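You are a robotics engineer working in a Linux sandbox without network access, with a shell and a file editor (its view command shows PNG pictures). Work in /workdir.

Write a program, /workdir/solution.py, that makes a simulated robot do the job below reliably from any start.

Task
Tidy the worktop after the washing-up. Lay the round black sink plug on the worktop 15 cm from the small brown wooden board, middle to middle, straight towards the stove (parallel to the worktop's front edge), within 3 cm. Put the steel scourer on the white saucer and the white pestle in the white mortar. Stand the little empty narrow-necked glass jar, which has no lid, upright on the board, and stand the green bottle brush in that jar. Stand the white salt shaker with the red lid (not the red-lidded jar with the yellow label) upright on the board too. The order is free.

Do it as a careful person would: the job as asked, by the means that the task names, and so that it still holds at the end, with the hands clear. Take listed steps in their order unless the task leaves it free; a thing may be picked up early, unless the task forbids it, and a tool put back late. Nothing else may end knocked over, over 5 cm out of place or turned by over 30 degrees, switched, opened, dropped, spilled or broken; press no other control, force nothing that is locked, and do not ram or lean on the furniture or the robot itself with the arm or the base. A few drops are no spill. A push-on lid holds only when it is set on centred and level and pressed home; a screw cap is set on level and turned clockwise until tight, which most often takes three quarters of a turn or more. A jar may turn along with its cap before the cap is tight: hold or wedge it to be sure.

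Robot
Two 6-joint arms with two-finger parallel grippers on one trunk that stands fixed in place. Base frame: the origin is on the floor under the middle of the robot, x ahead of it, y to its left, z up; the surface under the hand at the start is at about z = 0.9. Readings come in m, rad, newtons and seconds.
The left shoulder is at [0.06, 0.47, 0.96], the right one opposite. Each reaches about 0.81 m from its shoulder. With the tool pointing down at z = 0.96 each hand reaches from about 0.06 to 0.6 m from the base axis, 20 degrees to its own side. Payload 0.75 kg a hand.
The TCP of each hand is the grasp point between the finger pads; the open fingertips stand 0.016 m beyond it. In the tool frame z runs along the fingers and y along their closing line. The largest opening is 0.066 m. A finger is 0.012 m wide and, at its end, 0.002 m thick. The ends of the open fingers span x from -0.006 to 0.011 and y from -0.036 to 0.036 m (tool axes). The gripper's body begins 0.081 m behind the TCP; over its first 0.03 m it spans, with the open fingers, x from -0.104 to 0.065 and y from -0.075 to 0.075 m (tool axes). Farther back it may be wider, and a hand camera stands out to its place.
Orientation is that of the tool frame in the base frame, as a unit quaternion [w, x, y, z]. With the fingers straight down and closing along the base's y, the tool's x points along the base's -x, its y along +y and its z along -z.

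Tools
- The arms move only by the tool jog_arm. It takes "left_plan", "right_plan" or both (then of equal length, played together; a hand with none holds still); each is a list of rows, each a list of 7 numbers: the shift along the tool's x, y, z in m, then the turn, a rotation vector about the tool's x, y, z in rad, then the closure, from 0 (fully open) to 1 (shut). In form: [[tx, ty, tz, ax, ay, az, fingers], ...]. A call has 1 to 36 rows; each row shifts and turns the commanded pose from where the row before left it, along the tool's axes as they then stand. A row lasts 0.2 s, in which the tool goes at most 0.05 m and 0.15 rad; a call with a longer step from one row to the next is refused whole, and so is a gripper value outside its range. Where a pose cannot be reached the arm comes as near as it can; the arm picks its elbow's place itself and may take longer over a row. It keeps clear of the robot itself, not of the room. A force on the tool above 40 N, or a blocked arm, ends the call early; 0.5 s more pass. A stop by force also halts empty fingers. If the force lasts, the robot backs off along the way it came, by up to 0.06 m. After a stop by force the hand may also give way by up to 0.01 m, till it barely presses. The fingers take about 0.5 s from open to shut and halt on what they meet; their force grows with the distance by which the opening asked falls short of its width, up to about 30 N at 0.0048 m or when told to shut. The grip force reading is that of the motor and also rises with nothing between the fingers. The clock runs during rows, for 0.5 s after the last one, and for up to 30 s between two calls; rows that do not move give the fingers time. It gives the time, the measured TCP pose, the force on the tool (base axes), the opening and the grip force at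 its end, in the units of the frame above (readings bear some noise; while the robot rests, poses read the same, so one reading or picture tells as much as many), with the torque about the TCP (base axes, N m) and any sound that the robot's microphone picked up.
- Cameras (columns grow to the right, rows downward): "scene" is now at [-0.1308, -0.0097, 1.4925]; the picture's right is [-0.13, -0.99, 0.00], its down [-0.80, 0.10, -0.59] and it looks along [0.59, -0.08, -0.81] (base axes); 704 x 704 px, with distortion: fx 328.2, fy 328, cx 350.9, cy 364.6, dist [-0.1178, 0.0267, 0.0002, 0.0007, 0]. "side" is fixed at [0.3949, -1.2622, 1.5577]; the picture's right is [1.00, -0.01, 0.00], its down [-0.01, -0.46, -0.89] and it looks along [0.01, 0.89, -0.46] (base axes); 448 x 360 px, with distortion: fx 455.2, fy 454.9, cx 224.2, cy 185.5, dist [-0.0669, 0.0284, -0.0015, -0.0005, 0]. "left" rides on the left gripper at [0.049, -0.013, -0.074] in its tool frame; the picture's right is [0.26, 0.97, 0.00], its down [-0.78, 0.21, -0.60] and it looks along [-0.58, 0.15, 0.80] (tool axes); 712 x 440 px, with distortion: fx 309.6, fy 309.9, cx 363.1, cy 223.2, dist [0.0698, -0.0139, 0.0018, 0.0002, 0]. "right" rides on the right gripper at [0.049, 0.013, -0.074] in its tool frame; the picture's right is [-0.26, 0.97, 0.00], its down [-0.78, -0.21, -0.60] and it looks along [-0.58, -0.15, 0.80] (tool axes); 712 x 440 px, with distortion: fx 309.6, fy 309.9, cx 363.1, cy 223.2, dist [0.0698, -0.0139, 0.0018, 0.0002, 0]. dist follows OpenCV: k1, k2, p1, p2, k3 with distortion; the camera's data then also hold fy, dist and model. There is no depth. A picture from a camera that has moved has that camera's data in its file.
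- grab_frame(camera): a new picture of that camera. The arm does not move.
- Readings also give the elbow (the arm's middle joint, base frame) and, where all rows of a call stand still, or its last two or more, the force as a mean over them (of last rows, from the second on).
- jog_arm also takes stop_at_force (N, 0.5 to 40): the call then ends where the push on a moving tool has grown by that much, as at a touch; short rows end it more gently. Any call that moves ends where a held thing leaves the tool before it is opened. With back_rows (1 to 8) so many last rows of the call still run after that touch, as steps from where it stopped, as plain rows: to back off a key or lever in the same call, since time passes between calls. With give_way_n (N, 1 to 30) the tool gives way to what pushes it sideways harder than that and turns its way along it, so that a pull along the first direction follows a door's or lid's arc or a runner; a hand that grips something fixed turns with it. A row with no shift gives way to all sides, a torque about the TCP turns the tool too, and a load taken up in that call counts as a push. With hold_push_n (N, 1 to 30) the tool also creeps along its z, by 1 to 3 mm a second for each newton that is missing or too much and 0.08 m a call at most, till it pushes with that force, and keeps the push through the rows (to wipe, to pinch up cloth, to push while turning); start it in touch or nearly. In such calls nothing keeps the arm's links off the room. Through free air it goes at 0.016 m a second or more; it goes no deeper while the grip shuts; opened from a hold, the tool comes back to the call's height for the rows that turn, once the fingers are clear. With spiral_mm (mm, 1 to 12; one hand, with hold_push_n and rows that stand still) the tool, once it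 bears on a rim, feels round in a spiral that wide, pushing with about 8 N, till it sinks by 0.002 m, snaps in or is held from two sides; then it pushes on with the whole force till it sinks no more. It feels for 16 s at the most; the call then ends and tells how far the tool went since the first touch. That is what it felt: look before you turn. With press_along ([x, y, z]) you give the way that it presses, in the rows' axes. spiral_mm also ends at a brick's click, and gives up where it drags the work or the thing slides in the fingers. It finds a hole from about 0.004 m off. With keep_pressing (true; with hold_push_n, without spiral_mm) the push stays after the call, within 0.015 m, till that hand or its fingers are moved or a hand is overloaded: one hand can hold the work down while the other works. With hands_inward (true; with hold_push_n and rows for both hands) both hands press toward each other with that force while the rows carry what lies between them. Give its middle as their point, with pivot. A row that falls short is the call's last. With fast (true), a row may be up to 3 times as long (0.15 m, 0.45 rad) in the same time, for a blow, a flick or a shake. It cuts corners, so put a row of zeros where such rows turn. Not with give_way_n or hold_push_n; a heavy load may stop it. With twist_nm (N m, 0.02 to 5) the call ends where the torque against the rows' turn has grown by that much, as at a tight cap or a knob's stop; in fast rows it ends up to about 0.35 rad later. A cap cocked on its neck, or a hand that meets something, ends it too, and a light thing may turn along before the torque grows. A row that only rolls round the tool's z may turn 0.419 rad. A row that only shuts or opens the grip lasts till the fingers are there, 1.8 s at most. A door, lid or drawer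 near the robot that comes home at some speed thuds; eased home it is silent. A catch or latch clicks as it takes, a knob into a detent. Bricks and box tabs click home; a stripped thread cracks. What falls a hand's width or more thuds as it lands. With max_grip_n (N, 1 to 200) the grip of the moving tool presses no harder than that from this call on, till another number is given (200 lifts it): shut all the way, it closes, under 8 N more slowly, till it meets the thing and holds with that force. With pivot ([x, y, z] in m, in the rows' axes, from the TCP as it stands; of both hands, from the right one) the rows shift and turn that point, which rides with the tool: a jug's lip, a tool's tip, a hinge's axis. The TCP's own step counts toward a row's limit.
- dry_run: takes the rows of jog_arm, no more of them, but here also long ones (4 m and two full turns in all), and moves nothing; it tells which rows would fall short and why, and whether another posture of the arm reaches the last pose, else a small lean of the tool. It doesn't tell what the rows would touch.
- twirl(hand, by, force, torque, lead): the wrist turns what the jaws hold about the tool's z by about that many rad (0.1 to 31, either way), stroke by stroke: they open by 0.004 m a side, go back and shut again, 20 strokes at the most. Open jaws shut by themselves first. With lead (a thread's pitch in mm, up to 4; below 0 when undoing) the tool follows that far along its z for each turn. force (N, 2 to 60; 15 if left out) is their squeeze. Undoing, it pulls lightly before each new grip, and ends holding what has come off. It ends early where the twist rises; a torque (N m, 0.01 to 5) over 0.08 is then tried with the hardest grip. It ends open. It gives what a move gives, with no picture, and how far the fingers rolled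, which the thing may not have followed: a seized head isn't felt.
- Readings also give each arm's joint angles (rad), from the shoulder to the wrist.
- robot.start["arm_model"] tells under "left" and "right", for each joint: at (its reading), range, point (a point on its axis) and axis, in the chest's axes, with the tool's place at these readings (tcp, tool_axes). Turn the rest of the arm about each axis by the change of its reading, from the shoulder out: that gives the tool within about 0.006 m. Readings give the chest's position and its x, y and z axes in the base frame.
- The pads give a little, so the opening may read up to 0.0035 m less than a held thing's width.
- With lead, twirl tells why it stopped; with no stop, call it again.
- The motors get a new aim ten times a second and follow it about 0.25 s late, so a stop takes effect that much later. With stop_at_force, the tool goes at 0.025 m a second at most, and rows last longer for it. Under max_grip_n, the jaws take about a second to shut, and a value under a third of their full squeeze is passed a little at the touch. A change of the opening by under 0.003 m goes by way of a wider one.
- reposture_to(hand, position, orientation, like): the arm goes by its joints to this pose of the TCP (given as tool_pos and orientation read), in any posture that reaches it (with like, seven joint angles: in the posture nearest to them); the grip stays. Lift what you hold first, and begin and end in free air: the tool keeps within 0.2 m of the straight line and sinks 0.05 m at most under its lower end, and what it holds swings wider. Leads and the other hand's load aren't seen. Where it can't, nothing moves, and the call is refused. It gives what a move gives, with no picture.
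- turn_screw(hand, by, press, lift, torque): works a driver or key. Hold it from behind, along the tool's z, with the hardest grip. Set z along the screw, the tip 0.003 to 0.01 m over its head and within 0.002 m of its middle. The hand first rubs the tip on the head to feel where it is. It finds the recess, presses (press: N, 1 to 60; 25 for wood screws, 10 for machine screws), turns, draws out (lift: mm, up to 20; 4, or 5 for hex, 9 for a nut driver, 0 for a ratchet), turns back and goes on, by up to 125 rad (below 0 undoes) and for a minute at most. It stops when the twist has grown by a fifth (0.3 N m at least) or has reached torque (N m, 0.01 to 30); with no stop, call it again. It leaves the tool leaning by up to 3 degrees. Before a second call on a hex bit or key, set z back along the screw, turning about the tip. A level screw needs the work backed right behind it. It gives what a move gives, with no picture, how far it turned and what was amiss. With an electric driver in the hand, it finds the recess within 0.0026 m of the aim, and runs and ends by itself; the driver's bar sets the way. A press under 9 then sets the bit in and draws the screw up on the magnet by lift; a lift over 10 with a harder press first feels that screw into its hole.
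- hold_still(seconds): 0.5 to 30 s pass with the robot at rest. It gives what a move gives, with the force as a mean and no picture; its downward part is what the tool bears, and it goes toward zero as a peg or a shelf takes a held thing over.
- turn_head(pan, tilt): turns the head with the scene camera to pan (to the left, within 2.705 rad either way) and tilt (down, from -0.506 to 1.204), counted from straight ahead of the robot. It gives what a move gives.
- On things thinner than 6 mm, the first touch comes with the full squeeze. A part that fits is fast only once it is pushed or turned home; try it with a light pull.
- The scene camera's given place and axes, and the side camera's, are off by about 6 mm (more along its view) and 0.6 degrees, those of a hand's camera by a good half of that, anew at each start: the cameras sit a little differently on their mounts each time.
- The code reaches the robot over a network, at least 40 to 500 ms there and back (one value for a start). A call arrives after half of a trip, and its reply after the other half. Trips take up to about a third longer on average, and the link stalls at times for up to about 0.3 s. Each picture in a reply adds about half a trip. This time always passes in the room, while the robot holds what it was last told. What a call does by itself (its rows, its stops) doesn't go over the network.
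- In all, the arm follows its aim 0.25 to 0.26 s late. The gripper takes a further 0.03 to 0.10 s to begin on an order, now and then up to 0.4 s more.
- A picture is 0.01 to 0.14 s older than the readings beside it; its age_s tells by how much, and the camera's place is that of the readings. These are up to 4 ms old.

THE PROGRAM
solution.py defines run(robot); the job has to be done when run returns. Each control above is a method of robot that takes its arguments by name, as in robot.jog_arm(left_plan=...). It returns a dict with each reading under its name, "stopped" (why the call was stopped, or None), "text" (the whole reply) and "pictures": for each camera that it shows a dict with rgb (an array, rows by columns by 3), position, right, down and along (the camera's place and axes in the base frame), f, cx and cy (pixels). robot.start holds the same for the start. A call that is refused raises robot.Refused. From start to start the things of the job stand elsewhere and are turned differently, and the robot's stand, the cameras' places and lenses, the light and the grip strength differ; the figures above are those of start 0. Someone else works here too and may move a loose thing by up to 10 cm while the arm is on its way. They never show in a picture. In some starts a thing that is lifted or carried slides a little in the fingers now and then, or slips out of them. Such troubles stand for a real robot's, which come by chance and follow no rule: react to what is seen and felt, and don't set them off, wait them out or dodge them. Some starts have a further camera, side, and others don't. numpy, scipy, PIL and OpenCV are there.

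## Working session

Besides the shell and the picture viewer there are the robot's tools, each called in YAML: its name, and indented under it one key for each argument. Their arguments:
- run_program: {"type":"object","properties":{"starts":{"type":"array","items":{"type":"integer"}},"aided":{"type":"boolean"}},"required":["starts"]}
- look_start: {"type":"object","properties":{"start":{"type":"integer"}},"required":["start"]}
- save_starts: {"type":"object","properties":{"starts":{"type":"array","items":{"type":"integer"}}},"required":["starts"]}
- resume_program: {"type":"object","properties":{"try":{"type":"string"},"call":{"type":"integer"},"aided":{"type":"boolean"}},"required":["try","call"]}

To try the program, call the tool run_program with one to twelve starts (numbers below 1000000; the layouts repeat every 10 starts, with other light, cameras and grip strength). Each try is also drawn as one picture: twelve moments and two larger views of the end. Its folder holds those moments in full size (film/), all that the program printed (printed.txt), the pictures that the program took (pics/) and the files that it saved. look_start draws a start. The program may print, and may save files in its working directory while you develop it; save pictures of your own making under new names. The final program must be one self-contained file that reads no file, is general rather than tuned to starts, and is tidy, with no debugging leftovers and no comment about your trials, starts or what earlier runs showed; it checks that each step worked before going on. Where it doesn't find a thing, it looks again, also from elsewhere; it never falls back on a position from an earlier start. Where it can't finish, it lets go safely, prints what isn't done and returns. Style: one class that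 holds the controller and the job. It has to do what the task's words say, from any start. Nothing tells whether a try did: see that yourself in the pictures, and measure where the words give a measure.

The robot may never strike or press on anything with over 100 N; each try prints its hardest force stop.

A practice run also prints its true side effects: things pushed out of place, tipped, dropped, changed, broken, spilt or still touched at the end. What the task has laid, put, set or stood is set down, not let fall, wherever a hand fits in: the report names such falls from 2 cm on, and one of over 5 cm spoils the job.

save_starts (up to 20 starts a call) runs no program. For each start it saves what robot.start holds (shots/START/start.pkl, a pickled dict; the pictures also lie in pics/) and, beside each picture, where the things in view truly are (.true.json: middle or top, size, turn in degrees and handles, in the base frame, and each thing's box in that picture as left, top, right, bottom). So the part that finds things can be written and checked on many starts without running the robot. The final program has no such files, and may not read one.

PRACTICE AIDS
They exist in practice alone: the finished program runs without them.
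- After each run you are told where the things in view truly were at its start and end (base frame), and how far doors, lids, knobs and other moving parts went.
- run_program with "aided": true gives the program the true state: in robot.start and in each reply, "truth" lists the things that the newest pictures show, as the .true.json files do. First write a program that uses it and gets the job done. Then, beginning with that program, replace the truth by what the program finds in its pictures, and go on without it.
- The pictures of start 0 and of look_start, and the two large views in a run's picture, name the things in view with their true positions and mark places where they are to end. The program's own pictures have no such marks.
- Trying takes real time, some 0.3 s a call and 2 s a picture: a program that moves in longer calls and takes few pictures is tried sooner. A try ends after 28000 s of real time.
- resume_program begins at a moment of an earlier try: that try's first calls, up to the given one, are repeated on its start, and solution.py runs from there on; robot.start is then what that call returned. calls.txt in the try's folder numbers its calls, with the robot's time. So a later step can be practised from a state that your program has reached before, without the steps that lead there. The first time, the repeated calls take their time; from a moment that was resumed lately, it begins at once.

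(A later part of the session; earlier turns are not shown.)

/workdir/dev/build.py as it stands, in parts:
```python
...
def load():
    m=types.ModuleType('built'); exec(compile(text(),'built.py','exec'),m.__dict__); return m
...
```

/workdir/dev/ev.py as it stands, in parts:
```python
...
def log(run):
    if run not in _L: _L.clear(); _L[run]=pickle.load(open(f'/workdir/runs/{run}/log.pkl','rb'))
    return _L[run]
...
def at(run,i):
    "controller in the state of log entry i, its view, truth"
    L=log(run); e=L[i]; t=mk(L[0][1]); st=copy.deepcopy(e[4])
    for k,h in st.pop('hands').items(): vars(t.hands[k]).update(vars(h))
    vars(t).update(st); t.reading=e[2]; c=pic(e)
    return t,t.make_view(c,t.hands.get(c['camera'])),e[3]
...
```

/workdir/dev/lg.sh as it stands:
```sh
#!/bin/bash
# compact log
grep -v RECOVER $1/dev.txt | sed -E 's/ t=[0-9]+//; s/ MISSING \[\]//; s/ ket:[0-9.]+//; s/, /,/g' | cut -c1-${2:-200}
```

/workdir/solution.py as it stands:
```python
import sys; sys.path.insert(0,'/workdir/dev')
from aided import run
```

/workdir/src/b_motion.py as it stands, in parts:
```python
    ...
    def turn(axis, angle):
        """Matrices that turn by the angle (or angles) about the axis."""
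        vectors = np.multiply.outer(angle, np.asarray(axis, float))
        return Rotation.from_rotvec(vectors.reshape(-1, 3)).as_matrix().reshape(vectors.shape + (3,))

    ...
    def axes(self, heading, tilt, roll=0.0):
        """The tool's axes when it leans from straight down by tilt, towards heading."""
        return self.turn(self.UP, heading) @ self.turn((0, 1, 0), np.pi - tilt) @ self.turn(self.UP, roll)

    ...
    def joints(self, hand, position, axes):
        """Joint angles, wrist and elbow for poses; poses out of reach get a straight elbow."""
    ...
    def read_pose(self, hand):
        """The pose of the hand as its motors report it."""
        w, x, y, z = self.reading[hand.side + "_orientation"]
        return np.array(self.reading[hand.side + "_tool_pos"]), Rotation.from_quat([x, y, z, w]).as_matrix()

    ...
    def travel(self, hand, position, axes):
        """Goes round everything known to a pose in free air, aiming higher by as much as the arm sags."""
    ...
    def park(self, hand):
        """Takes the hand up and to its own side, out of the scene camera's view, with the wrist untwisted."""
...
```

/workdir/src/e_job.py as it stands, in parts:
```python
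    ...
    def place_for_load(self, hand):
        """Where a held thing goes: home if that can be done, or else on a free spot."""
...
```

run_program:
  starts: [410,411,412,413,414,415,416,417,418,419,424,426]
  aided: true

```text
start 410: the program ran to its end; ended at 474 s after 334 calls; force stops 0; side effects: none; picture: runs/017_start410/film.png
truly, at the start (base frame, m): sink plug middle [0.306, 0.024, 0.912], turned -10.0 degrees; worktop beside the sink top [0.39, -0.07, 0.9], turned -90.0 degrees; steel scourer middle [0.462, -0.029, 0.915], turned 158.0 degrees; saucer middle [0.361, 0.176, 0.91], turned -157.0 degrees; pestle middle [0.594, -0.138, 0.962], turned -110.0 degrees; mortar middle [0.567, 0.239, 0.933], turned 128.0 degrees; bottle brush jar middle [0.645, -0.201, 0.946], turned -115.0 degrees; small wooden board middle [0.398, -0.204, 0.906], turned -90.0 degrees; bottle brush middle [0.339, -0.44, 0.907], turned 0.0 degrees; soap bottle top [0.645, -0.201, 0.905], turned -115.0 degrees; salt shaker middle [0.595, -0.079, 0.956], turned -88.0 degrees; salt shaker lid middle [0.595, -0.079, 1.004], turned -88.0 degrees; kettle lid middle [0.475, -0.539, 1.143], turned to -0.0 degrees (shut 0.0, open 82.0); electric kettle middle [0.457, -0.562, 1.036], turned -128.0 degrees; pint glass middle [0.505, 0.575, 0.804], turned -90.0 degrees; garlic jar lid middle [0.713, -0.087, 1.014], turned -92.0 degrees
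truly, at the end (base frame, m): sink plug middle [0.402, -0.35, 0.912], turned -60.0 degrees; worktop beside the sink top [0.39, -0.07, 0.9], turned -90.0 degrees; steel scourer middle [0.352, 0.178, 0.92], turned 164.0 degrees; saucer middle [0.361, 0.177, 0.91], turned -156.0 degrees; pestle middle [0.568, 0.241, 0.974], turned -79.0 degrees; mortar middle [0.567, 0.239, 0.933], turned 128.0 degrees; bottle brush jar middle [0.353, -0.203, 0.958], turned -98.0 degrees; small wooden board middle [0.397, -0.205, 0.906], turned -90.0 degrees; bottle brush middle [0.355, 0.0, 0.907], turned 149.0 degrees; soap bottle top [0.353, -0.203, 0.917], turned -98.0 degrees; salt shaker middle [0.44, -0.205, 0.968], turned -89.0 degrees; kettle lid middle [0.475, -0.539, 1.143], turned to -0.0 degrees (shut 0.0, open 82.0); electric kettle middle [0.457, -0.562, 1.036], turned -128.0 degrees; kettle switch middle [0.408, -0.624, 0.938], turned to -0.0 degrees (shut 0.0, open 14.0); salt shaker lid middle [0.44, -0.205, 1.016], turned -89.0 degrees; kettle base middle [0.478, -0.535, 0.911], turned -128.0 degrees
truly, parts that move: kettle lid turns from 0 (shut) to 82 (open) degrees: -0 at the start, -0 to -0 on the way, -0 at the end; kettle switch turns from 0 (shut) to 14 (open) degrees: -0 at the start, -0 to -0 on the way, -0 at the end
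Setback: reposture_to was refused: it found no way there; nothing moved.
Setback: reposture_to was refused: it found no way there; nothing moved.
Setback: reposture_to was refused: it found no way there; nothing moved.
Setback: reposture_to was refused: it found no way there; nothing moved.
Setback: reposture_to was refused: it found no way there; nothing moved.
Setback: reposture_to was refused: it found no way there; nothing moved.
Setback: reposture_to was refused: it found no way there; nothing moved.
Not done: brush.

start 411: the simulator could not run this start; take another

start 412: the program ran to its end; ended at 409 s after 313 calls; force stops 0; side effects: none; picture: runs/017_start412/film.png
truly, at the start (base frame, m): sink plug middle [0.269, 0.161, 0.912], turned 92.0 degrees; worktop beside the sink top [0.39, 0.03, 0.9], turned -90.0 degrees; steel scourer middle [0.442, 0.136, 0.915], turned 43.0 degrees; saucer middle [0.358, 0.355, 0.91], turned 169.0 degrees; pestle middle [0.521, 0.162, 0.962], turned 147.0 degrees; mortar middle [0.563, 0.303, 0.933], turned -83.0 degrees; bottle brush jar middle [0.515, 0.027, 0.946], turned 152.0 degrees; small wooden board middle [0.337, -0.038, 0.906], turned -90.0 degrees; bottle brush middle [0.339, -0.34, 0.907], turned 0.0 degrees; soap bottle top [0.515, 0.027, 0.905], turned 152.0 degrees; salt shaker middle [0.63, 0.014, 0.956], turned -105.0 degrees; salt shaker lid middle [0.63, 0.014, 1.004], turned -105.0 degrees; kettle lid middle [0.475, -0.439, 1.143], turned to -0.0 degrees (shut 0.0, open 82.0); electric kettle middle [0.457, -0.462, 1.036], turned -128.0 degrees
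truly, at the end (base frame, m): sink plug middle [0.337, -0.188, 0.912], turned 71.0 degrees; worktop beside the sink top [0.39, 0.03, 0.9], turned -90.0 degrees; steel scourer middle [0.332, 0.363, 0.919], turned 45.0 degrees; saucer middle [0.356, 0.355, 0.91], turned 169.0 degrees; pestle middle [0.549, 0.302, 0.954], turned -169.0 degrees; mortar middle [0.563, 0.303, 0.933], turned -83.0 degrees; bottle brush jar middle [0.293, -0.059, 0.958], turned 129.0 degrees; small wooden board middle [0.337, -0.038, 0.906], turned -90.0 degrees; bottle brush middle [0.289, -0.062, 1.012], turned 140.0 degrees; soap bottle top [0.293, -0.059, 0.917], turned 129.0 degrees; salt shaker middle [0.374, -0.036, 0.968], turned -138.0 degrees; kettle lid middle [0.475, -0.439, 1.143], turned to -0.0 degrees (shut 0.0, open 82.0); electric kettle middle [0.457, -0.462, 1.036], turned -128.0 degrees; kettle switch middle [0.408, -0.524, 0.938], turned to -0.0 degrees (shut 0.0, open 14.0); big saucepan lid middle [0.398, -0.624, 0.926], turned 91.0 degrees; kettle base middle [0.478, -0.435, 0.911], turned -128.0 degrees
truly, parts that move: kettle lid turns from 0 (shut) to 82 (open) degrees: -0 at the start, -0 to -0 on the way, -0 at the end; kettle switch turns from 0 (shut) to 14 (open) degrees: -0 at the start, -0 to -0 on the way, -0 at the end; browning dial turns from 0 (shut) to 270 (open) degrees: 0 at the start, 0 to 0 on the way, 0 at the end
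Setback: reposture_to was refused: it found no way there; nothing moved.
The worktop is tidy.

start 413: the program ran to its end; ended at 538 s after 331 calls; force stops 0; side effects: none; picture: runs/017_start413/film.png
truly, at the start (base frame, m): sink plug middle [0.353, 0.221, 0.912], turned -104.0 degrees; worktop beside the sink top [0.44, 0.18, 0.9], turned -90.0 degrees; steel scourer middle [0.465, 0.223, 0.915], turned -158.0 degrees; saucer middle [0.42, 0.472, 0.91], turned -177.0 degrees; pestle middle [0.551, 0.215, 0.962], turned -13.0 degrees; mortar middle [0.639, 0.422, 0.933], turned -46.0 degrees; bottle brush jar middle [0.659, 0.175, 0.946], turned 6.0 degrees; small wooden board middle [0.442, 0.103, 0.906], turned -90.0 degrees; bottle brush middle [0.389, -0.19, 0.907], turned 0.0 degrees; soap bottle top [0.659, 0.175, 0.905], turned 6.0 degrees; salt shaker middle [0.743, 0.234, 0.956], turned 93.0 degrees; big saucepan lid middle [0.448, -0.474, 0.926], turned 91.0 degrees; kettle lid middle [0.525, -0.289, 1.143], turned to -0.0 degrees (shut 0.0, open 82.0); kettle switch middle [0.458, -0.374, 0.938], turned to -0.0 degrees (shut 0.0, open 14.0); electric kettle middle [0.507, -0.312, 1.036], turned -128.0 degrees; browning dial middle [0.61, -0.428, 0.952], turned to 0.0 degrees (shut 0.0, open 270.0)
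truly, at the end (base frame, m): sink plug middle [0.441, -0.044, 0.912], turned -100.0 degrees; worktop beside the sink top [0.44, 0.18, 0.9], turned -90.0 degrees; steel scourer middle [0.421, 0.472, 0.92], turned -125.0 degrees; saucer middle [0.416, 0.476, 0.91], turned -175.0 degrees; pestle middle [0.654, 0.417, 0.974], turned 10.0 degrees; mortar middle [0.639, 0.422, 0.933], turned -46.0 degrees; bottle brush jar middle [0.402, 0.091, 0.958], turned -16.0 degrees; small wooden board middle [0.442, 0.103, 0.906], turned -90.0 degrees; bottle brush middle [0.397, 0.095, 1.012], turned 135.0 degrees; soap bottle top [0.402, 0.091, 0.917], turned -16.0 degrees; salt shaker middle [0.489, 0.114, 0.968], turned 39.0 degrees; kettle lid middle [0.525, -0.289, 1.143], turned to -0.0 degrees (shut 0.0, open 82.0); big saucepan lid middle [0.448, -0.474, 0.926], turned 91.0 degrees; kettle switch middle [0.458, -0.374, 0.938], turned to -0.0 degrees (shut 0.0, open 14.0); electric kettle middle [0.507, -0.312, 1.036], turned -128.0 degrees; browning dial middle [0.61, -0.428, 0.952], turned to 0.0 degrees (shut 0.0, open 270.0)
truly, parts that move: kettle lid turns from 0 (shut) to 82 (open) degrees: -0 at the start, -0 to -0 on the way, -0 at the end; kettle switch turns from 0 (shut) to 14 (open) degrees: -0 at the start, -0 to -0 on the way, -0 at the end; browning dial turns from 0 (shut) to 270 (open) degrees: 0 at the start, 0 to 0 on the way, 0 at the end
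The worktop is tidy.

start 414: the program ran to its end; ended at 568 s after 353 calls; force stops 0; side effects: none; picture: runs/017_start414/film.png
truly, at the start (base frame, m): sink plug middle [0.38, -0.033, 0.912], turned 0.0 degrees; worktop beside the sink top [0.44, -0.12, 0.9], turned -90.0 degrees; steel scourer middle [0.478, 0.049, 0.915], turned -89.0 degrees; saucer middle [0.378, 0.175, 0.91], turned -86.0 degrees; pestle middle [0.467, -0.076, 0.962], turned -168.0 degrees; mortar middle [0.665, 0.226, 0.933], turned -38.0 degrees; bottle brush jar middle [0.598, -0.124, 0.946], turned -78.0 degrees; small wooden board middle [0.413, -0.184, 0.906], turned -90.0 degrees; bottle brush middle [0.389, -0.49, 0.907], turned 0.0 degrees; soap bottle top [0.598, -0.124, 0.905], turned -78.0 degrees; salt shaker middle [0.681, -0.103, 0.956], turned -120.0 degrees; salt shaker lid middle [0.681, -0.103, 1.004], turned -120.0 degrees
truly, at the end (base frame, m): sink plug middle [0.416, -0.322, 0.912], turned -27.0 degrees; worktop beside the sink top [0.44, -0.12, 0.9], turned -90.0 degrees; steel scourer middle [0.353, 0.19, 0.919], turned -93.0 degrees; saucer middle [0.37, 0.177, 0.91], turned -87.0 degrees; pestle middle [0.645, 0.222, 0.955], turned -129.0 degrees; mortar middle [0.665, 0.226, 0.933], turned -38.0 degrees; bottle brush jar middle [0.37, -0.167, 0.958], turned -54.0 degrees; small wooden board middle [0.413, -0.185, 0.906], turned -90.0 degrees; bottle brush middle [0.371, -0.173, 1.012], turned 129.0 degrees; soap bottle top [0.37, -0.167, 0.917], turned -54.0 degrees; salt shaker middle [0.456, -0.199, 0.968], turned -69.0 degrees; kettle lid middle [0.525, -0.589, 1.143], turned to -0.0 degrees (shut 0.0, open 82.0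); electric kettle middle [0.507, -0.612, 1.036], turned -128.0 degrees; kettle switch middle [0.458, -0.674, 0.938], turned to -0.0 degrees (shut 0.0, open 14.0); salt shaker lid middle [0.456, -0.199, 1.016], turned -69.0 degrees; kettle base middle [0.528, -0.585, 0.911], turned -128.0 degrees
truly, parts that move: kettle lid turns from 0 (shut) to 82 (open) degrees: -0 at the start, -0 to -0 on the way, -0 at the end; kettle switch turns from 0 (shut) to 14 (open) degrees: -0 at the start, -0 to -0 on the way, -0 at the end
Setback: the scourer is not where it was.
Setback: the pestle is not where it was.
Setback: the jar is not where it was.
Setback: the shaker is not where it was.
The worktop is tidy.

start 415: the program ran to its end; ended at 408 s after 299 calls; force stops 0; side effects: none; picture: runs/017_start415/film.png
truly, at the start (base frame, m): sink plug middle [0.358, 0.172, 0.912], turned -125.0 degrees; worktop beside the sink top [0.44, 0.13, 0.9], turned -90.0 degrees; steel scourer middle [0.472, 0.19, 0.915], turned -79.0 degrees; saucer middle [0.392, 0.378, 0.91], turned -148.0 degrees; pestle middle [0.569, 0.135, 0.962], turned 132.0 degrees; mortar middle [0.669, 0.415, 0.933], turned 172.0 degrees; bottle brush jar middle [0.596, 0.251, 0.946], turned -91.0 degrees; small wooden board middle [0.422, 0.051, 0.906], turned -90.0 degrees; bottle brush middle [0.389, -0.24, 0.907], turned 0.0 degrees; soap bottle top [0.596, 0.251, 0.905], turned -91.0 degrees; salt shaker middle [0.691, 0.139, 0.956], turned -23.0 degrees; kettle lid middle [0.525, -0.339, 1.143], turned to -0.0 degrees (shut 0.0, open 82.0); big saucepan lid middle [0.448, -0.524, 0.926], turned 91.0 degrees; kettle switch middle [0.458, -0.424, 0.938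], turned to -0.0 degrees (shut 0.0, open 14.0); electric kettle middle [0.507, -0.362, 1.036], turned -128.0 degrees; kettle base middle [0.528, -0.335, 0.911], turned -128.0 degrees
truly, at the end (base frame, m): sink plug middle [0.425, -0.097, 0.912], turned -117.0 degrees; worktop beside the sink top [0.44, 0.13, 0.9], turned -90.0 degrees; steel scourer middle [0.369, 0.384, 0.92], turned -55.0 degrees; saucer middle [0.383, 0.375, 0.91], turned -150.0 degrees; pestle middle [0.655, 0.418, 0.954], turned -152.0 degrees; mortar middle [0.669, 0.415, 0.933], turned 172.0 degrees; bottle brush jar middle [0.379, 0.044, 0.958], turned -147.0 degrees; small wooden board middle [0.423, 0.05, 0.906], turned -90.0 degrees; bottle brush middle [0.374, 0.048, 1.011], turned 132.0 degrees; soap bottle top [0.379, 0.044, 0.917], turned -147.0 degrees; salt shaker middle [0.462, 0.044, 0.968], turned -43.0 degrees; kettle lid middle [0.525, -0.339, 1.143], turned to -0.0 degrees (shut 0.0, open 82.0); big saucepan lid middle [0.448, -0.524, 0.926], turned 91.0 degrees; kettle switch middle [0.458, -0.424, 0.938], turned to -0.0 degrees (shut 0.0, open 14.0); electric kettle middle [0.507, -0.362, 1.036], turned -128.0 degrees; kettle base middle [0.528, -0.335, 0.911], turned -128.0 degrees
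truly, parts that move: kettle lid turns from 0 (shut) to 82 (open) degrees: -0 at the start, -0 to -0 on the way, -0 at the end; kettle switch turns from 0 (shut) to 14 (open) degrees: -0 at the start, -0 to -0 on the way, -0 at the end
The worktop is tidy.

start 416: the program ran to its end; ended at 500 s after 322 calls; force stops 0; side effects: none; picture: runs/017_start416/film.png
truly, at the start (base frame, m): sink plug middle [0.371, 0.159, 0.912], turned 116.0 degrees; worktop beside the sink top [0.39, 0.03, 0.9], turned -90.0 degrees; steel scourer middle [0.4, 0.072, 0.915], turned 157.0 degrees; saucer middle [0.386, 0.341, 0.91], turned 174.0 degrees; pestle middle [0.505, 0.073, 0.962], turned -68.0 degrees; mortar middle [0.602, 0.281, 0.933], turned -33.0 degrees; bottle brush jar middle [0.568, -0.116, 0.946], turned 41.0 degrees; small wooden board middle [0.408, -0.079, 0.906], turned -90.0 degrees; bottle brush middle [0.339, -0.34, 0.907], turned 0.0 degrees; soap bottle top [0.568, -0.116, 0.905], turned 41.0 degrees; salt shaker middle [0.645, 0.093, 0.956], turned 9.0 degrees; salt shaker lid middle [0.645, 0.093, 1.004], turned 9.0 degrees; kettle lid middle [0.475, -0.439, 1.143], turned to -0.0 degrees (shut 0.0, open 82.0); electric kettle middle [0.457, -0.462, 1.036], turned -128.0 degrees; mixed herbs jar lid middle [0.739, 0.172, 1.024], turned -116.0 degrees
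truly, at the end (base frame, m): sink plug middle [0.411, -0.221, 0.912], turned 91.0 degrees; worktop beside the sink top [0.39, 0.03, 0.9], turned -90.0 degrees; steel scourer middle [0.356, 0.33, 0.92], turned 179.0 degrees; saucer middle [0.373, 0.332, 0.91], turned 173.0 degrees; pestle middle [0.586, 0.28, 0.954], turned -60.0 degrees; mortar middle [0.602, 0.281, 0.933], turned -33.0 degrees; bottle brush jar middle [0.368, -0.075, 0.958], turned 35.0 degrees; small wooden board middle [0.407, -0.08, 0.906], turned -90.0 degrees; bottle brush middle [0.367, -0.075, 1.012], turned 130.0 degrees; soap bottle top [0.368, -0.075, 0.917], turned 35.0 degrees; salt shaker middle [0.446, -0.066, 0.968], turned -23.0 degrees; kettle lid middle [0.475, -0.439, 1.143], turned to -0.0 degrees (shut 0.0, open 82.0); electric kettle middle [0.457, -0.462, 1.036], turned -128.0 degrees; kettle switch middle [0.408, -0.524, 0.938], turned to -0.0 degrees (shut 0.0, open 14.0); big saucepan lid middle [0.398, -0.624, 0.926], turned 91.0 degrees; kettle base middle [0.478, -0.435, 0.911], turned -128.0 degrees
truly, parts that move: kettle lid turns from 0 (shut) to 82 (open) degrees: -0 at the start, -0 to -0 on the way, -0 at the end; kettle switch turns from 0 (shut) to 14 (open) degrees: -0 at the start, -0 to -0 on the way, -0 at the end; toaster cancel button slides from 0 (shut) to 4 (open) mm: -0 at the start, -0 to -0 on the way, -0 at the end
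Setback: the brush is not where it was.
The worktop is tidy.

start 417: the program ran to its end; ended at 486 s after 304 calls; force stops 0; side effects: none; picture: runs/017_start417/film.png
truly, at the start (base frame, m): sink plug middle [0.37, 0.2, 0.912], turned -90.0 degrees; worktop beside the sink top [0.44, 0.13, 0.9], turned -90.0 degrees; steel scourer middle [0.482, 0.201, 0.915], turned 94.0 degrees; saucer middle [0.368, 0.423, 0.91], turned -164.0 degrees; pestle middle [0.577, 0.13, 0.962], turned -65.0 degrees; mortar middle [0.615, 0.322, 0.933], turned 57.0 degrees; bottle brush jar middle [0.541, -0.019, 0.946], turned -86.0 degrees; small wooden board middle [0.404, 0.04, 0.906], turned -90.0 degrees; bottle brush middle [0.389, -0.24, 0.907], turned 0.0 degrees; soap bottle top [0.541, -0.019, 0.905], turned -86.0 degrees; salt shaker middle [0.696, 0.149, 0.956], turned 89.0 degrees; kettle lid middle [0.525, -0.339, 1.143], turned to -0.0 degrees (shut 0.0, open 82.0); big saucepan lid middle [0.448, -0.524, 0.926], turned 91.0 degrees; kettle switch middle [0.458, -0.424, 0.938], turned to -0.0 degrees (shut 0.0, open 14.0); electric kettle middle [0.507, -0.362, 1.036], turned -128.0 degrees; kettle base middle [0.528, -0.335, 0.911], turned -128.0 degrees
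truly, at the end (base frame, m): sink plug middle [0.411, -0.115, 0.912], turned -111.0 degrees; worktop beside the sink top [0.44, 0.13, 0.9], turned -90.0 degrees; steel scourer middle [0.372, 0.426, 0.92], turned 124.0 degrees; saucer middle [0.364, 0.427, 0.91], turned -163.0 degrees; pestle middle [0.623, 0.317, 0.974], turned -47.0 degrees; mortar middle [0.615, 0.322, 0.933], turned 57.0 degrees; bottle brush jar middle [0.366, 0.041, 0.958], turned -71.0 degrees; small wooden board middle [0.403, 0.039, 0.906], turned -90.0 degrees; bottle brush middle [0.361, 0.043, 1.012], turned 137.0 degrees; soap bottle top [0.366, 0.041, 0.917], turned -71.0 degrees; salt shaker middle [0.442, 0.057, 0.968], turned 69.0 degrees; kettle lid middle [0.525, -0.339, 1.143], turned to -0.0 degrees (shut 0.0, open 82.0); big saucepan lid middle [0.448, -0.524, 0.926], turned 91.0 degrees; kettle switch middle [0.458, -0.424, 0.938], turned to -0.0 degrees (shut 0.0, open 14.0); electric kettle middle [0.507, -0.362, 1.036], turned -128.0 degrees; kettle base middle [0.528, -0.335, 0.911], turned -128.0 degrees
truly, parts that move: kettle lid turns from 0 (shut) to 82 (open) degrees: -0 at the start, -0 to -0 on the way, -0 at the end; kettle switch turns from 0 (shut) to 14 (open) degrees: -0 at the start, -0 to -0 on the way, -0 at the end
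The worktop is tidy.

start 418: the program ran to its end; ended at 507 s after 300 calls; force stops 0; side effects: none; picture: runs/017_start418/film.png
truly, at the start (base frame, m): sink plug middle [0.329, 0.078, 0.912], turned 178.0 degrees; worktop beside the sink top [0.39, 0.03, 0.9], turned -90.0 degrees; steel scourer middle [0.512, 0.144, 0.915], turned -97.0 degrees; saucer middle [0.359, 0.291, 0.91], turned -23.0 degrees; pestle middle [0.432, 0.024, 0.962], turned 174.0 degrees; mortar middle [0.648, 0.34, 0.933], turned -101.0 degrees; bottle brush jar middle [0.534, -0.042, 0.946], turned 135.0 degrees; small wooden board middle [0.406, -0.098, 0.906], turned -90.0 degrees; bottle brush middle [0.339, -0.34, 0.907], turned 0.0 degrees; soap bottle top [0.534, -0.042, 0.905], turned 135.0 degrees; salt shaker middle [0.652, 0.122, 0.956], turned 43.0 degrees; kettle lid middle [0.475, -0.439, 1.143], turned to -0.0 degrees (shut 0.0, open 82.0); salt shaker lid middle [0.652, 0.122, 1.004], turned 43.0 degrees; electric kettle middle [0.457, -0.462, 1.036], turned -128.0 degrees
truly, at the end (base frame, m): sink plug middle [0.406, -0.247, 0.912], turned 148.0 degrees; worktop beside the sink top [0.39, 0.03, 0.9], turned -90.0 degrees; steel scourer middle [0.34, 0.308, 0.92], turned -72.0 degrees; saucer middle [0.356, 0.297, 0.91], turned -20.0 degrees; pestle middle [0.652, 0.335, 0.974], turned -148.0 degrees; mortar middle [0.648, 0.34, 0.933], turned -101.0 degrees; bottle brush jar middle [0.366, -0.098, 0.958], turned 121.0 degrees; small wooden board middle [0.406, -0.098, 0.906], turned -90.0 degrees; bottle brush middle [0.366, -0.104, 1.012], turned 131.0 degrees; soap bottle top [0.366, -0.098, 0.917], turned 121.0 degrees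; salt shaker middle [0.448, -0.116, 0.968], turned 16.0 degrees; kettle lid middle [0.475, -0.439, 1.143], turned to -0.0 degrees (shut 0.0, open 82.0); electric kettle middle [0.457, -0.462, 1.036], turned -128.0 degrees; kettle switch middle [0.408, -0.524, 0.938], turned to -0.0 degrees (shut 0.0, open 14.0); big saucepan lid middle [0.398, -0.624, 0.926], turned 91.0 degrees; kettle base middle [0.478, -0.435, 0.911], turned -128.0 degrees
truly, parts that move: kettle lid turns from 0 (shut) to 82 (open) degrees: -0 at the start, -0 to -0 on the way, -0 at the end; kettle switch turns from 0 (shut) to 14 (open) degrees: -0 at the start, -0 to -0 on the way, -0 at the end
The worktop is tidy.

start 419: the program ran to its end; ended at 540 s after 330 calls; force stops 0; side effects: none; picture: runs/017_start419/film.png
truly, at the start (base frame, m): sink plug middle [0.339, 0.092, 0.912], turned 74.0 degrees; worktop beside the sink top [0.39, 0.03, 0.9], turned -90.0 degrees; steel scourer middle [0.456, 0.125, 0.915], turned -86.0 degrees; saucer middle [0.342, 0.283, 0.91], turned 84.0 degrees; pestle middle [0.549, 0.14, 0.962], turned 64.0 degrees; mortar middle [0.525, 0.388, 0.933], turned 173.0 degrees; bottle brush jar middle [0.554, -0.126, 0.946], turned 179.0 degrees; small wooden board middle [0.354, -0.05, 0.906], turned -90.0 degrees; bottle brush middle [0.339, -0.34, 0.907], turned 0.0 degrees; soap bottle top [0.554, -0.126, 0.905], turned 179.0 degrees; salt shaker middle [0.659, 0.108, 0.956], turned 157.0 degrees; kettle lid middle [0.475, -0.439, 1.143], turned to -0.0 degrees (shut 0.0, open 82.0); salt shaker lid middle [0.659, 0.108, 1.004], turned 157.0 degrees
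truly, at the end (base frame, m): sink plug middle [0.358, -0.197, 0.912], turned 52.0 degrees; worktop beside the sink top [0.39, 0.03, 0.9], turned -90.0 degrees; steel scourer middle [0.326, 0.29, 0.92], turned -84.0 degrees; saucer middle [0.341, 0.282, 0.91], turned 83.0 degrees; pestle middle [0.509, 0.387, 0.954], turned 78.0 degrees; mortar middle [0.525, 0.388, 0.933], turned 173.0 degrees; bottle brush jar middle [0.306, -0.038, 0.958], turned 43.0 degrees; small wooden board middle [0.355, -0.05, 0.906], turned -90.0 degrees; bottle brush middle [0.306, -0.044, 1.012], turned 142.0 degrees; soap bottle top [0.306, -0.038, 0.917], turned 43.0 degrees; salt shaker middle [0.393, -0.053, 0.968], turned 130.0 degrees; kettle lid middle [0.475, -0.439, 1.143], turned to -0.0 degrees (shut 0.0, open 82.0); electric kettle middle [0.457, -0.462, 1.036], turned -128.0 degrees; kettle switch middle [0.408, -0.524, 0.938], turned to -0.0 degrees (shut 0.0, open 14.0); big saucepan lid middle [0.398, -0.624, 0.926], turned 91.0 degrees; kettle base middle [0.478, -0.435, 0.911], turned -128.0 degrees
truly, parts that move: kettle lid turns from 0 (shut) to 82 (open) degrees: -0 at the start, -0 to -0 on the way, -0 at the end; kettle switch turns from 0 (shut) to 14 (open) degrees: -0 at the start, -0 to -0 on the way, -0 at the end
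Setback: the right arm did not arrive (stopped in row 7 (right hand): the held thing left the tool; the commanded pose is now the measured one).
The worktop is tidy.

start 424: the program ran to its end; ended at 418 s after 311 calls; force stops 0; side effects: none; picture: runs/017_start424/film.png
truly, at the start (base frame, m): sink plug middle [0.38, -0.033, 0.912], turned 0.0 degrees; worktop beside the sink top [0.44, -0.12, 0.9], turned -90.0 degrees; steel scourer middle [0.478, 0.049, 0.915], turned -89.0 degrees; saucer middle [0.378, 0.175, 0.91], turned -86.0 degrees; pestle middle [0.467, -0.076, 0.962], turned -168.0 degrees; mortar middle [0.665, 0.226, 0.933], turned -38.0 degrees; bottle brush jar middle [0.598, -0.124, 0.946], turned -78.0 degrees; small wooden board middle [0.413, -0.184, 0.906], turned -90.0 degrees; bottle brush middle [0.389, -0.49, 0.907], turned 0.0 degrees; soap bottle top [0.598, -0.124, 0.905], turned -78.0 degrees; salt shaker middle [0.681, -0.103, 0.956], turned -120.0 degrees; salt shaker lid middle [0.681, -0.103, 1.004], turned -120.0 degrees; pint glass middle [0.555, 0.525, 0.804], turned -90.0 degrees
truly, at the end (base frame, m): sink plug middle [0.416, -0.327, 0.912], turned -33.0 degrees; worktop beside the sink top [0.44, -0.12, 0.9], turned -90.0 degrees; steel scourer middle [0.364, 0.179, 0.919], turned -82.0 degrees; saucer middle [0.376, 0.18, 0.91], turned -86.0 degrees; pestle middle [0.659, 0.211, 0.974], turned -137.0 degrees; mortar middle [0.665, 0.226, 0.933], turned -38.0 degrees; bottle brush jar middle [0.376, -0.16, 0.958], turned -66.0 degrees; small wooden board middle [0.414, -0.183, 0.906], turned -90.0 degrees; bottle brush middle [0.373, -0.156, 1.012], turned 124.0 degrees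; soap bottle top [0.376, -0.16, 0.917], turned -66.0 degrees; salt shaker middle [0.468, -0.196, 0.968], turned -71.0 degrees; kettle lid middle [0.525, -0.589, 1.143], turned to -0.0 degrees (shut 0.0, open 82.0); electric kettle middle [0.507, -0.612, 1.036], turned -128.0 degrees; kettle switch middle [0.458, -0.674, 0.938], turned to -0.0 degrees (shut 0.0, open 14.0); salt shaker lid middle [0.468, -0.196, 1.016], turned -71.0 degrees; kettle base middle [0.528, -0.585, 0.911], turned -128.0 degrees
truly, parts that move: kettle lid turns from 0 (shut) to 82 (open) degrees: -0 at the start, -0 to -0 on the way, -0 at the end; kettle switch turns from 0 (shut) to 14 (open) degrees: -0 at the start, -0 to -0 on the way, -0 at the end
Setback: the pestle is not where it was.
Setback: the shaker is not where it was.
The worktop is tidy.

start 426: the program ran to its end; ended at 375 s after 299 calls; force stops 0; side effects: none; picture: runs/017_start426/film.png
truly, at the start (base frame, m): sink plug middle [0.371, 0.159, 0.912], turned 116.0 degrees; worktop beside the sink top [0.39, 0.03, 0.9], turned -90.0 degrees; steel scourer middle [0.4, 0.072, 0.915], turned 157.0 degrees; saucer middle [0.386, 0.341, 0.91], turned 174.0 degrees; pestle middle [0.505, 0.073, 0.962], turned -68.0 degrees; mortar middle [0.602, 0.281, 0.933], turned -33.0 degrees; bottle brush jar middle [0.568, -0.116, 0.946], turned 41.0 degrees; small wooden board middle [0.408, -0.079, 0.906], turned -90.0 degrees; bottle brush middle [0.339, -0.34, 0.907], turned 0.0 degrees; soap bottle top [0.568, -0.116, 0.905], turned 41.0 degrees; salt shaker middle [0.645, 0.093, 0.956], turned 9.0 degrees; salt shaker lid middle [0.645, 0.093, 1.004], turned 9.0 degrees; kettle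 lid middle [0.475, -0.439, 1.143], turned to -0.0 degrees (shut 0.0, open 82.0); mixed herbs jar lid middle [0.739, 0.172, 1.024], turned -116.0 degrees; electric kettle middle [0.457, -0.462, 1.036], turned -128.0 degrees
truly, at the end (base frame, m): sink plug middle [0.409, -0.222, 0.912], turned 87.0 degrees; worktop beside the sink top [0.39, 0.03, 0.9], turned -90.0 degrees; steel scourer middle [0.369, 0.341, 0.92], turned -179.0 degrees; saucer middle [0.381, 0.336, 0.91], turned 173.0 degrees; pestle middle [0.621, 0.274, 0.974], turned -44.0 degrees; mortar middle [0.602, 0.281, 0.933], turned -33.0 degrees; bottle brush jar middle [0.367, -0.069, 0.958], turned 35.0 degrees; small wooden board middle [0.408, -0.079, 0.906], turned -90.0 degrees; bottle brush middle [0.363, -0.073, 1.012], turned 131.0 degrees; soap bottle top [0.367, -0.069, 0.917], turned 35.0 degrees; salt shaker middle [0.451, -0.064, 0.968], turned -12.0 degrees; kettle lid middle [0.475, -0.439, 1.143], turned to -0.0 degrees (shut 0.0, open 82.0); electric kettle middle [0.457, -0.462, 1.036], turned -128.0 degrees; kettle switch middle [0.408, -0.524, 0.938], turned to -0.0 degrees (shut 0.0, open 14.0); big saucepan lid middle [0.398, -0.624, 0.926], turned 91.0 degrees; kettle base middle [0.478, -0.435, 0.911], turned -128.0 degrees
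truly, parts that move: kettle lid turns from 0 (shut) to 82 (open) degrees: -0 at the start, -0 to -0 on the way, -0 at the end; kettle switch turns from 0 (shut) to 14 (open) degrees: -0 at the start, -0 to -0 on the way, -0 at the end
The worktop is tidy.
```

```bash
cd /workdir; dev/lg.sh runs/017_start410 170 | tail -32 | grep -v "stock\|steps"; dev/lg.sh runs/017_start412 170 | grep -B3 -A3 SETBACK | grep -v stock; python3 - <<'E'
import sys; sys.path.insert(0,'dev')
from ev import *
for run in('017_start410','017_start412'):
  L=log(run)
  for i,e in enumerate(L):
    if i>55 and e[2] and e[0].endswith('brush') and e[0].split()[0] in('extra','survey','check_place') and e[4]['hands']['right'].load:
        r=e[2]; print(run,i,e[0],np.round(r['right_tool_pos'],3),np.round(r['right_joint angles'],2))
E
```

```text
273 #57  examine brush 0.45 err [16,-11,-3] in tool [-7.5,3.7,132.4]
275 #58  examine brush 0.42 err [16,-5,-3] in tool [3.5,-2.7,60.9]
277 #59  examine brush 0.42 err [16,-10,-3] in tool [-4.8,-5.2,26.2]
292 #60   picked width 0.0077 truth [0.339,-0.44,0.933] 89 err [14,-11,0]
292 PUT brush True cost 1.3 [358.1,-205.6,917.0]
293 SETBACK reposture_to was refused: it found no way there; nothing moved
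294 PUT brush True cost 1.5 [358.2,-205.7,917.0]
295 SETBACK reposture_to was refused: it found no way there; nothing moved
296 PUT brush True cost 1.4 [358.1,-205.7,917.0]
297 SETBACK reposture_to was refused: it found no way there; nothing moved
298 PUT brush True cost 1.7 [358.1,-205.7,917.0]
299 SETBACK reposture_to was refused: it found no way there; nothing moved
300 PUT brush True cost 1.4 [358.1,-205.7,917.0]
301 SETBACK reposture_to was refused: it found no way there; nothing moved
302 PUT brush True cost 2.0 [358.0,-205.6,917.0]
303 SETBACK reposture_to was refused: it found no way there; nothing moved
304 PUT brush True cost 2.0 [358.0,-205.6,917.0]
305 SETBACK reposture_to was refused: it found no way there; nothing moved
306 PUT brush False cost 0.1 [316.3,-79.4,904.5]
321 #68   touch width 0.0077 truth [0.355,0.001,0.907] 89 err [14,2,1]
325 #69   placed width 0.0486 truth [0.355,0.0,0.907] 89 err 
327 END cpu 131
301    steps [1.6,4.5,2.0,2.7,3.7,2.8,4.2,2.9,2.5,0.1,0.3,0.4,0.1,-0.4] F [-8,-9,-8,-9,-6,-8,-8,-8,-8,-8,-10,-12,-14,-15,2]
302 #63   touch width 0.0076 truth [0.289,-0.062,1.012] 3 err [-3,-4,-1]
306 #64   placed width 0.0486 truth [0.289,-0.062,1.012] 3 err 
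308 SETBACK reposture_to was refused: it found no way there; nothing moved
312 END cpu 136
017_start410 60 extra brush [ 0.339 -0.466  0.952] [ 0.26 -0.3   0.    2.31 -0.42  1.    1.92]
017_start410 61 survey brush [ 0.305 -0.283  1.298] [ 0.77 -0.83  0.    2.14 -0.82  0.25  0.67]
017_start410 62 survey brush [ 0.307 -0.331  1.37 ] [ 0.67 -0.84  0.    1.99 -0.86  0.3   0.67]
017_start410 63 survey brush [ 0.29  -0.335  1.383] [ 0.72 -0.88  0.    1.99 -0.98  0.31  0.78]
017_start410 64 survey brush [ 0.275 -0.341  1.394] [ 0.78 -0.92  0.    1.99 -1.1   0.34  0.89]
017_start410 65 survey brush [ 0.249 -0.319  1.425] [ 0.95 -0.9   0.    1.92 -1.23  0.36  0.98]
017_start410 66 survey brush [ 0.238 -0.322  1.432] [ 1.04 -0.91  0.    1.93 -1.38  0.41  1.08]
017_start410 67 survey brush [ 0.21  -0.326  1.458] [ 1.19 -0.93  0.    1.87 -1.43  0.46  1.08]
017_start410 68 extra brush [0.366 0.037 0.927] [ 1.05  0.65  0.    1.09 -0.07  1.06 -0.05]
017_start412 63 extra brush [ 0.266 -0.068  1.054] [ 1.11  0.14  0.    2.44  0.03 -1.3  -0.04]
```

```bash
cd /workdir/dev && cat > t44.py <<'E'
from ev import *
np.set_printoptions(precision=2,suppress=True,linewidth=170)
def go(run,i,seed,park=False):
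    t,v,T=at(run,i); h=t.hands['right']; t.random=np.random.default_rng(seed); t.busy_with='brush'
    def play(hand,poses,speed):
        print('  play',len(poses),'to',poses[-1][0],t.joints(hand,*poses[-1])[0],'max z %.2f'%max(p[0][2] for p in poses)); hand.aim=poses[-1]
    def swing(hand,p,a): print('  SWING to',p,t.joints(hand,p,a)[0]); hand.aim=(p,a)
    t.play=play; t.swing=swing
    print(run,i,'from',h.aim[0],t.joints(h,*h.aim)[0],'read',np.delete(t.reading['right_joint angles'],2),np.degrees(h.wrist_errors))
    if park: return t.park(h)
    pl=t.place_for_load(h); t.travel(h,pl.foot-pl.axes@h.load.foot+pl.height*UP,pl.axes)
for s in (0,1): go('017_start410',60,s)
for s in (0,1): go('017_start410',61,s)
go('017_start412',64,0,True)
E
python3 t44.py; grep -n reposture ../runs/017_start41[024]/calls.txt | head; python3 - <<'E'
import pickle
d=pickle.load(open('/workdir/shots/0/start.pkl','rb'))
for j in d['arm_model']['right']['joints'] if isinstance(d['arm_model']['right'],dict) and 'joints' in d['arm_model']['right'] else []: print(j.get('range'))
E
```

```text
017_start410 60 from [ 0.34 -0.47  0.96] [ 0.26 -0.32  2.31 -0.43  1.01  1.93] read [ 0.26 -0.3   2.31 -0.42  1.    1.93] [2.72 2.8  4.88]
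  play 32 to [ 0.31 -0.23  1.18] [ 0.84 -0.69  2.29 -0.59  0.25  0.45] max z 1.18
  SWING to [ 0.32 -0.22  1.18] [ 0.82 -0.63  2.45  0.29 -0.34 -0.44]
  play 8 to [ 0.33 -0.21  1.18] [ 0.8  -0.43  2.53  0.04 -0.9  -0.19] max z 1.18
017_start410 60 from [ 0.34 -0.47  0.96] [ 0.26 -0.32  2.31 -0.43  1.01  1.93] read [ 0.26 -0.3   2.31 -0.42  1.    1.93] [2.72 2.8  4.88]
  play 25 to [ 0.31 -0.26  1.18] [ 0.83 -0.78  2.36 -0.86  0.25  0.94] max z 1.18
  SWING to [ 0.32 -0.22  1.19] [ 0.83 -0.63  2.42  0.27 -0.33 -0.42]
  play 8 to [ 0.33 -0.21  1.18] [ 0.8  -0.43  2.53  0.04 -0.9  -0.19] max z 1.19
017_start410 61 from [ 0.3  -0.28  1.3 ] [ 0.77 -0.82  2.15 -0.81  0.24  0.65] read [ 0.77 -0.83  2.15 -0.82  0.25  0.67] [2.72 2.8  4.88]
  play 2 to [ 0.29 -0.29  1.31] [ 0.81 -0.87  2.15 -0.97  0.27  0.81] max z 1.31
  SWING to [ 0.3  -0.25  1.26] [ 0.78 -0.76  2.37  0.28 -0.3  -0.43]
  play 12 to [ 0.33 -0.21  1.18] [ 1.01 -0.38  2.5   0.51 -1.03 -0.6 ] max z 1.26
017_start410 61 from [ 0.3  -0.28  1.3 ] [ 0.77 -0.82  2.15 -0.81  0.24  0.65] read [ 0.77 -0.83  2.15 -0.82  0.25  0.67] [2.72 2.8  4.88]
  play 1 to [ 0.29 -0.29  1.31] [ 0.81 -0.86  2.15 -0.99  0.27  0.82] max z 1.31
  SWING to [ 0.32 -0.25  1.25] [ 0.74 -0.71  2.37  0.17 -0.37 -0.33]
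  play 8 to [ 0.33 -0.21  1.18] [ 0.8  -0.43  2.53  0.04 -0.9  -0.19] max z 1.25
017_start412 64 from [ 0.23 -0.13  1.04] [ 1.12  0.06  2.7   0.04 -1.48 -0.04] read [ 1.13  0.09  2.69  0.04 -1.48 -0.04] [1.27 0.56 0.53]
  play 10 to [ 0.23 -0.17  1.07] [ 1.05 -0.56  2.64  0.01 -0.35 -0.06] max z 1.07
  SWING to [ 0.24 -0.21  1.09] [ 0.98 -0.76  2.48 -0.08  0.26  0.04]
  play 16 to [ 0.27 -0.46  1.22] [ 0.07 -0.53  1.54 -0.04  1.83  0.05] max z 1.22
  SWING to [ 0.28 -0.47  1.21] [ 0.   -0.49  1.53  0.    1.85  0.  ]
../runs/017_start412/calls.txt:141:141 191.2 s reposture_to
../runs/017_start412/calls.txt:259:259 339.2 s reposture_to
../runs/017_start412/calls.txt:310:310 404.7 s reposture_to
../runs/017_start414/calls.txt:291:291 478.7 s reposture_to
../runs/017_start414/calls.txt:351:351 562.1 s reposture_to
```

```bash
cd /workdir && sed -n 290,297p runs/017_start410/calls.txt; sed -n 305,312p runs/017_start412/calls.txt; cat > dev/x1.py <<'E'
import sys; sys.path.insert(0,'/workdir/dev')
from ev import *
np.set_printoptions(precision=2,suppress=True,linewidth=170)
def run(robot):
    t,v,T=at('017_start410',61); t.robot=robot; t.reading=robot.start; h=t.hands['right']; h.aim=t.read_pose(h)
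    J0=list(robot.start['right_joint angles']); P0=t.read_pose(h); print('at',P0[0],np.array(J0))
    def fk(j):
        pan,lean,bend,tw,pi,ro=j; R=t.turn(UP,pan); a=lean+t.BEND; e=h.shoulder+t.UPPER_ARM*R@[np.sin(a),0,np.cos(a)]
        F=R@t.turn((0,1,0),lean+bend); A=F@t.turn(UP,tw)@t.turn((0,1,0),pi)@t.turn(UP,ro)
        return e+t.FOREARM*F[:,2]+t.HAND*A[:,2],A
    print('fk check',fk(np.delete(J0,2))[0]-P0[0])
    def tryit(j,like=True):
        p,A=fk(j); x,y,z,w=Rotation.from_matrix(A).as_quat().tolist(); k=dict(like=np.insert(np.array(j,float),2,0).tolist()) if like else {}
        try:
            r=robot.reposture_to(hand='right',position=p.tolist(),orientation=[w,x,y,z],**k); print('OK  ',np.array(j),p,'->',np.delete(r['right_joint angles'],2),r['stopped'])
            x,y,z,w=Rotation.from_matrix(P0[1]).as_quat().tolist()
            try: robot.reposture_to(hand='right',position=P0[0].tolist(),orientation=[w,x,y,z],like=J0)
            except robot.Refused as e: print('   back refused',e); return False
        except robot.Refused as e: print('NO  ',np.array(j),p,like,e)
        return True
    b=np.delete(J0,2)
    for j in (b+[0,0,0,0,.1,0],b+[0,.1,.1,0,0,0],b+[0,0,0,.4,0,-.4],b+[0,0,0,0,-.55,0],b+[0,0,0,.8,-.55,-.8],[.78,-.76,2.37,.28,-.3,-.43],[.74,-.71,2.37,.17,-.37,-.33],[.77,-.83,2.15,.6,-.3,-.7],[.77,-.83,2.15,1.,-.3,-1.1],[.8,-.43,2.53,.04,-.9,-.19]):
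        if not tryit(j): break
E
python3 - <<'E'
import sys; sys.path.insert(0,'/workdir/dev')
import geo; print(hasattr(geo,'Rotation'),hasattr(geo,'UP'))
E
printf "import sys; sys.path.insert(0,'/workdir/dev')\nfrom x1 import run\n" > solution.py
```

```text
290 405.4 s jog_arm
291 406.3 s jog_arm
292 406.6 s grab_frame
293 415.0 s jog_arm
294 415.5 s grab_frame
295 419.6 s jog_arm
296 420.0 s grab_frame
297 423.8 s jog_arm
305 393.0 s jog_arm
306 393.3 s grab_frame
307 397.8 s jog_arm
308 400.9 s jog_arm
309 403.0 s jog_arm
310 404.7 s reposture_to
311 408.9 s jog_arm
312 409.2 s grab_frame
False False
```

```bash
cd /workdir && sed -i '2a from scipy.spatial.transform import Rotation\nUP=np.array([0,0,1.])' dev/x1.py && cd dev && python3 -c "import x1"
```

```text
(no output)
```

resume_program:
  try: "017_start410"
  call: 293

```text
start 410: the program ran to its end; ended at 425 s after 14 calls; force stops 0; side effects: bottle brush is still touched; picture: runs/018_start410/film.png
truly, at the start (base frame, m): sink plug middle [0.306, 0.024, 0.912], turned -10.0 degrees; worktop beside the sink top [0.39, -0.07, 0.9], turned -90.0 degrees; steel scourer middle [0.462, -0.029, 0.915], turned 158.0 degrees; saucer middle [0.361, 0.176, 0.91], turned -157.0 degrees; pestle middle [0.594, -0.138, 0.962], turned -110.0 degrees; mortar middle [0.567, 0.239, 0.933], turned 128.0 degrees; bottle brush jar middle [0.645, -0.201, 0.946], turned -115.0 degrees; small wooden board middle [0.398, -0.204, 0.906], turned -90.0 degrees; bottle brush middle [0.339, -0.44, 0.907], turned 0.0 degrees; soap bottle top [0.645, -0.201, 0.905], turned -115.0 degrees; salt shaker middle [0.595, -0.079, 0.956], turned -88.0 degrees; salt shaker lid middle [0.595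, -0.079, 1.004], turned -88.0 degrees; kettle lid middle [0.475, -0.539, 1.143], turned to -0.0 degrees (shut 0.0, open 82.0); electric kettle middle [0.457, -0.562, 1.036], turned -128.0 degrees; pint glass middle [0.505, 0.575, 0.804], turned -90.0 degrees; garlic jar lid middle [0.713, -0.087, 1.014], turned -92.0 degrees
truly, at the end (base frame, m): sink plug middle [0.402, -0.35, 0.912], turned -60.0 degrees; worktop beside the sink top [0.39, -0.07, 0.9], turned -90.0 degrees; steel scourer middle [0.352, 0.178, 0.92], turned 164.0 degrees; saucer middle [0.361, 0.177, 0.91], turned -156.0 degrees; pestle middle [0.568, 0.241, 0.974], turned -79.0 degrees; mortar middle [0.567, 0.239, 0.933], turned 128.0 degrees; bottle brush jar middle [0.353, -0.203, 0.958], turned -98.0 degrees; small wooden board middle [0.397, -0.205, 0.906], turned -90.0 degrees; bottle brush middle [0.329, -0.286, 1.251], turned 110.0 degrees; soap bottle top [0.353, -0.203, 0.917], turned -98.0 degrees; salt shaker middle [0.44, -0.205, 0.968], turned -89.0 degrees; salt shaker lid middle [0.44, -0.205, 1.016], turned -89.0 degrees; kettle lid middle [0.475, -0.539, 1.143], turned to -0.0 degrees (shut 0.0, open 82.0); electric kettle middle [0.457, -0.562, 1.036], turned -128.0 degrees
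truly, parts that move: kettle lid turns from 0 (shut) to 82 (open) degrees: -0 at the start, -0 to -0 on the way, -0 at the end; kettle switch turns from 0 (shut) to 14 (open) degrees: -0 at the start, -0 to -0 on the way, -0 at the end
at [ 0.31 -0.28  1.3 ] [ 0.77 -0.83  0.    2.15 -0.82  0.25  0.67]
fk check [-0.  0.  0.]
OK   [ 0.77 -0.83  2.15 -0.82  0.35  0.67] [ 0.31 -0.29  1.28] -> [ 0.77 -0.83  2.15 -0.81  0.35  0.66] None
OK   [ 0.77 -0.73  2.25 -0.82  0.25  0.67] [ 0.33 -0.26  1.22] -> [ 0.77 -0.73  2.24 -0.84  0.24  0.69] None
OK   [ 0.77 -0.83  2.15 -0.42  0.25  0.27] [ 0.3  -0.27  1.29] -> [ 0.77 -0.81  2.16 -0.46  0.25  0.3 ] None
OK   [ 0.77 -0.83  2.15 -0.82 -0.3   0.67] [ 0.23 -0.24  1.37] -> [ 0.78 -0.81  2.15 -0.81 -0.28  0.65] None
NO   [ 0.77 -0.83  2.15 -0.02 -0.3  -0.13] [ 0.26 -0.27  1.39] True it found no way there; nothing moved
NO   [ 0.78 -0.76  2.37  0.28 -0.3  -0.43] [ 0.31 -0.25  1.26] True it found no way there; nothing moved
NO   [ 0.74 -0.71  2.37  0.17 -0.37 -0.33] [ 0.32 -0.25  1.25] True it found no way there; nothing moved
NO   [ 0.77 -0.83  2.15  0.6  -0.3  -0.7 ] [ 0.29 -0.3   1.38] True it found no way there; nothing moved
NO   [ 0.77 -0.83  2.15  1.   -0.3  -1.1 ] [ 0.3  -0.31  1.36] True it found no way there; nothing moved
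NO   [ 0.8  -0.43  2.53  0.04 -0.9  -0.19] [ 0.33 -0.21  1.18] True it found no way there; nothing moved
```

```bash
cd /workdir && python3 - <<'E'
s=open('dev/x1.py').read()
s=s[:s.index('    for j in (b+')]+'''    for d in ([.6,0,-.6],[.8,0,-.8],[.8,0,0],[0,0,-.8],[1.2,0,-1.2],[.2,-.55,-.2],[.4,-.55,-.4],[.6,-.55,-.6],[.8,-.55,0],[0,-.55,-.8],[0,-1.15,0],[.3,-1.15,-.3],[-.3,-.55,.3]):
        if not tryit(b+[0,0,0,*d]): break
    tryit(b+[0,0,0,.8,-.55,-.8],False); tryit(b+[0,0,0,0,-.55,0],False)
    p,A=fk(b+[0,0,0,.8,-.55,-.8]); R0=P0[1]
    print(robot.dry_run(right_plan=[[*map(float,R0.T@(p-P0[0])),*map(float,Rotation.from_matrix(R0.T@A).as_rotvec()),1]])['text'][:600])
    print([np.round(j['range'],2).tolist() for j in log('017_start410')[0][1]['arm_model']['right']['joints']] if 'joints' in log('017_start410')[0][1]['arm_model']['right'] else str(log('017_start410')[0][1]['arm_model']['right'])[:1200])
'''
open('dev/x1.py','w').write(s)
E
```

```text
(no output)
```

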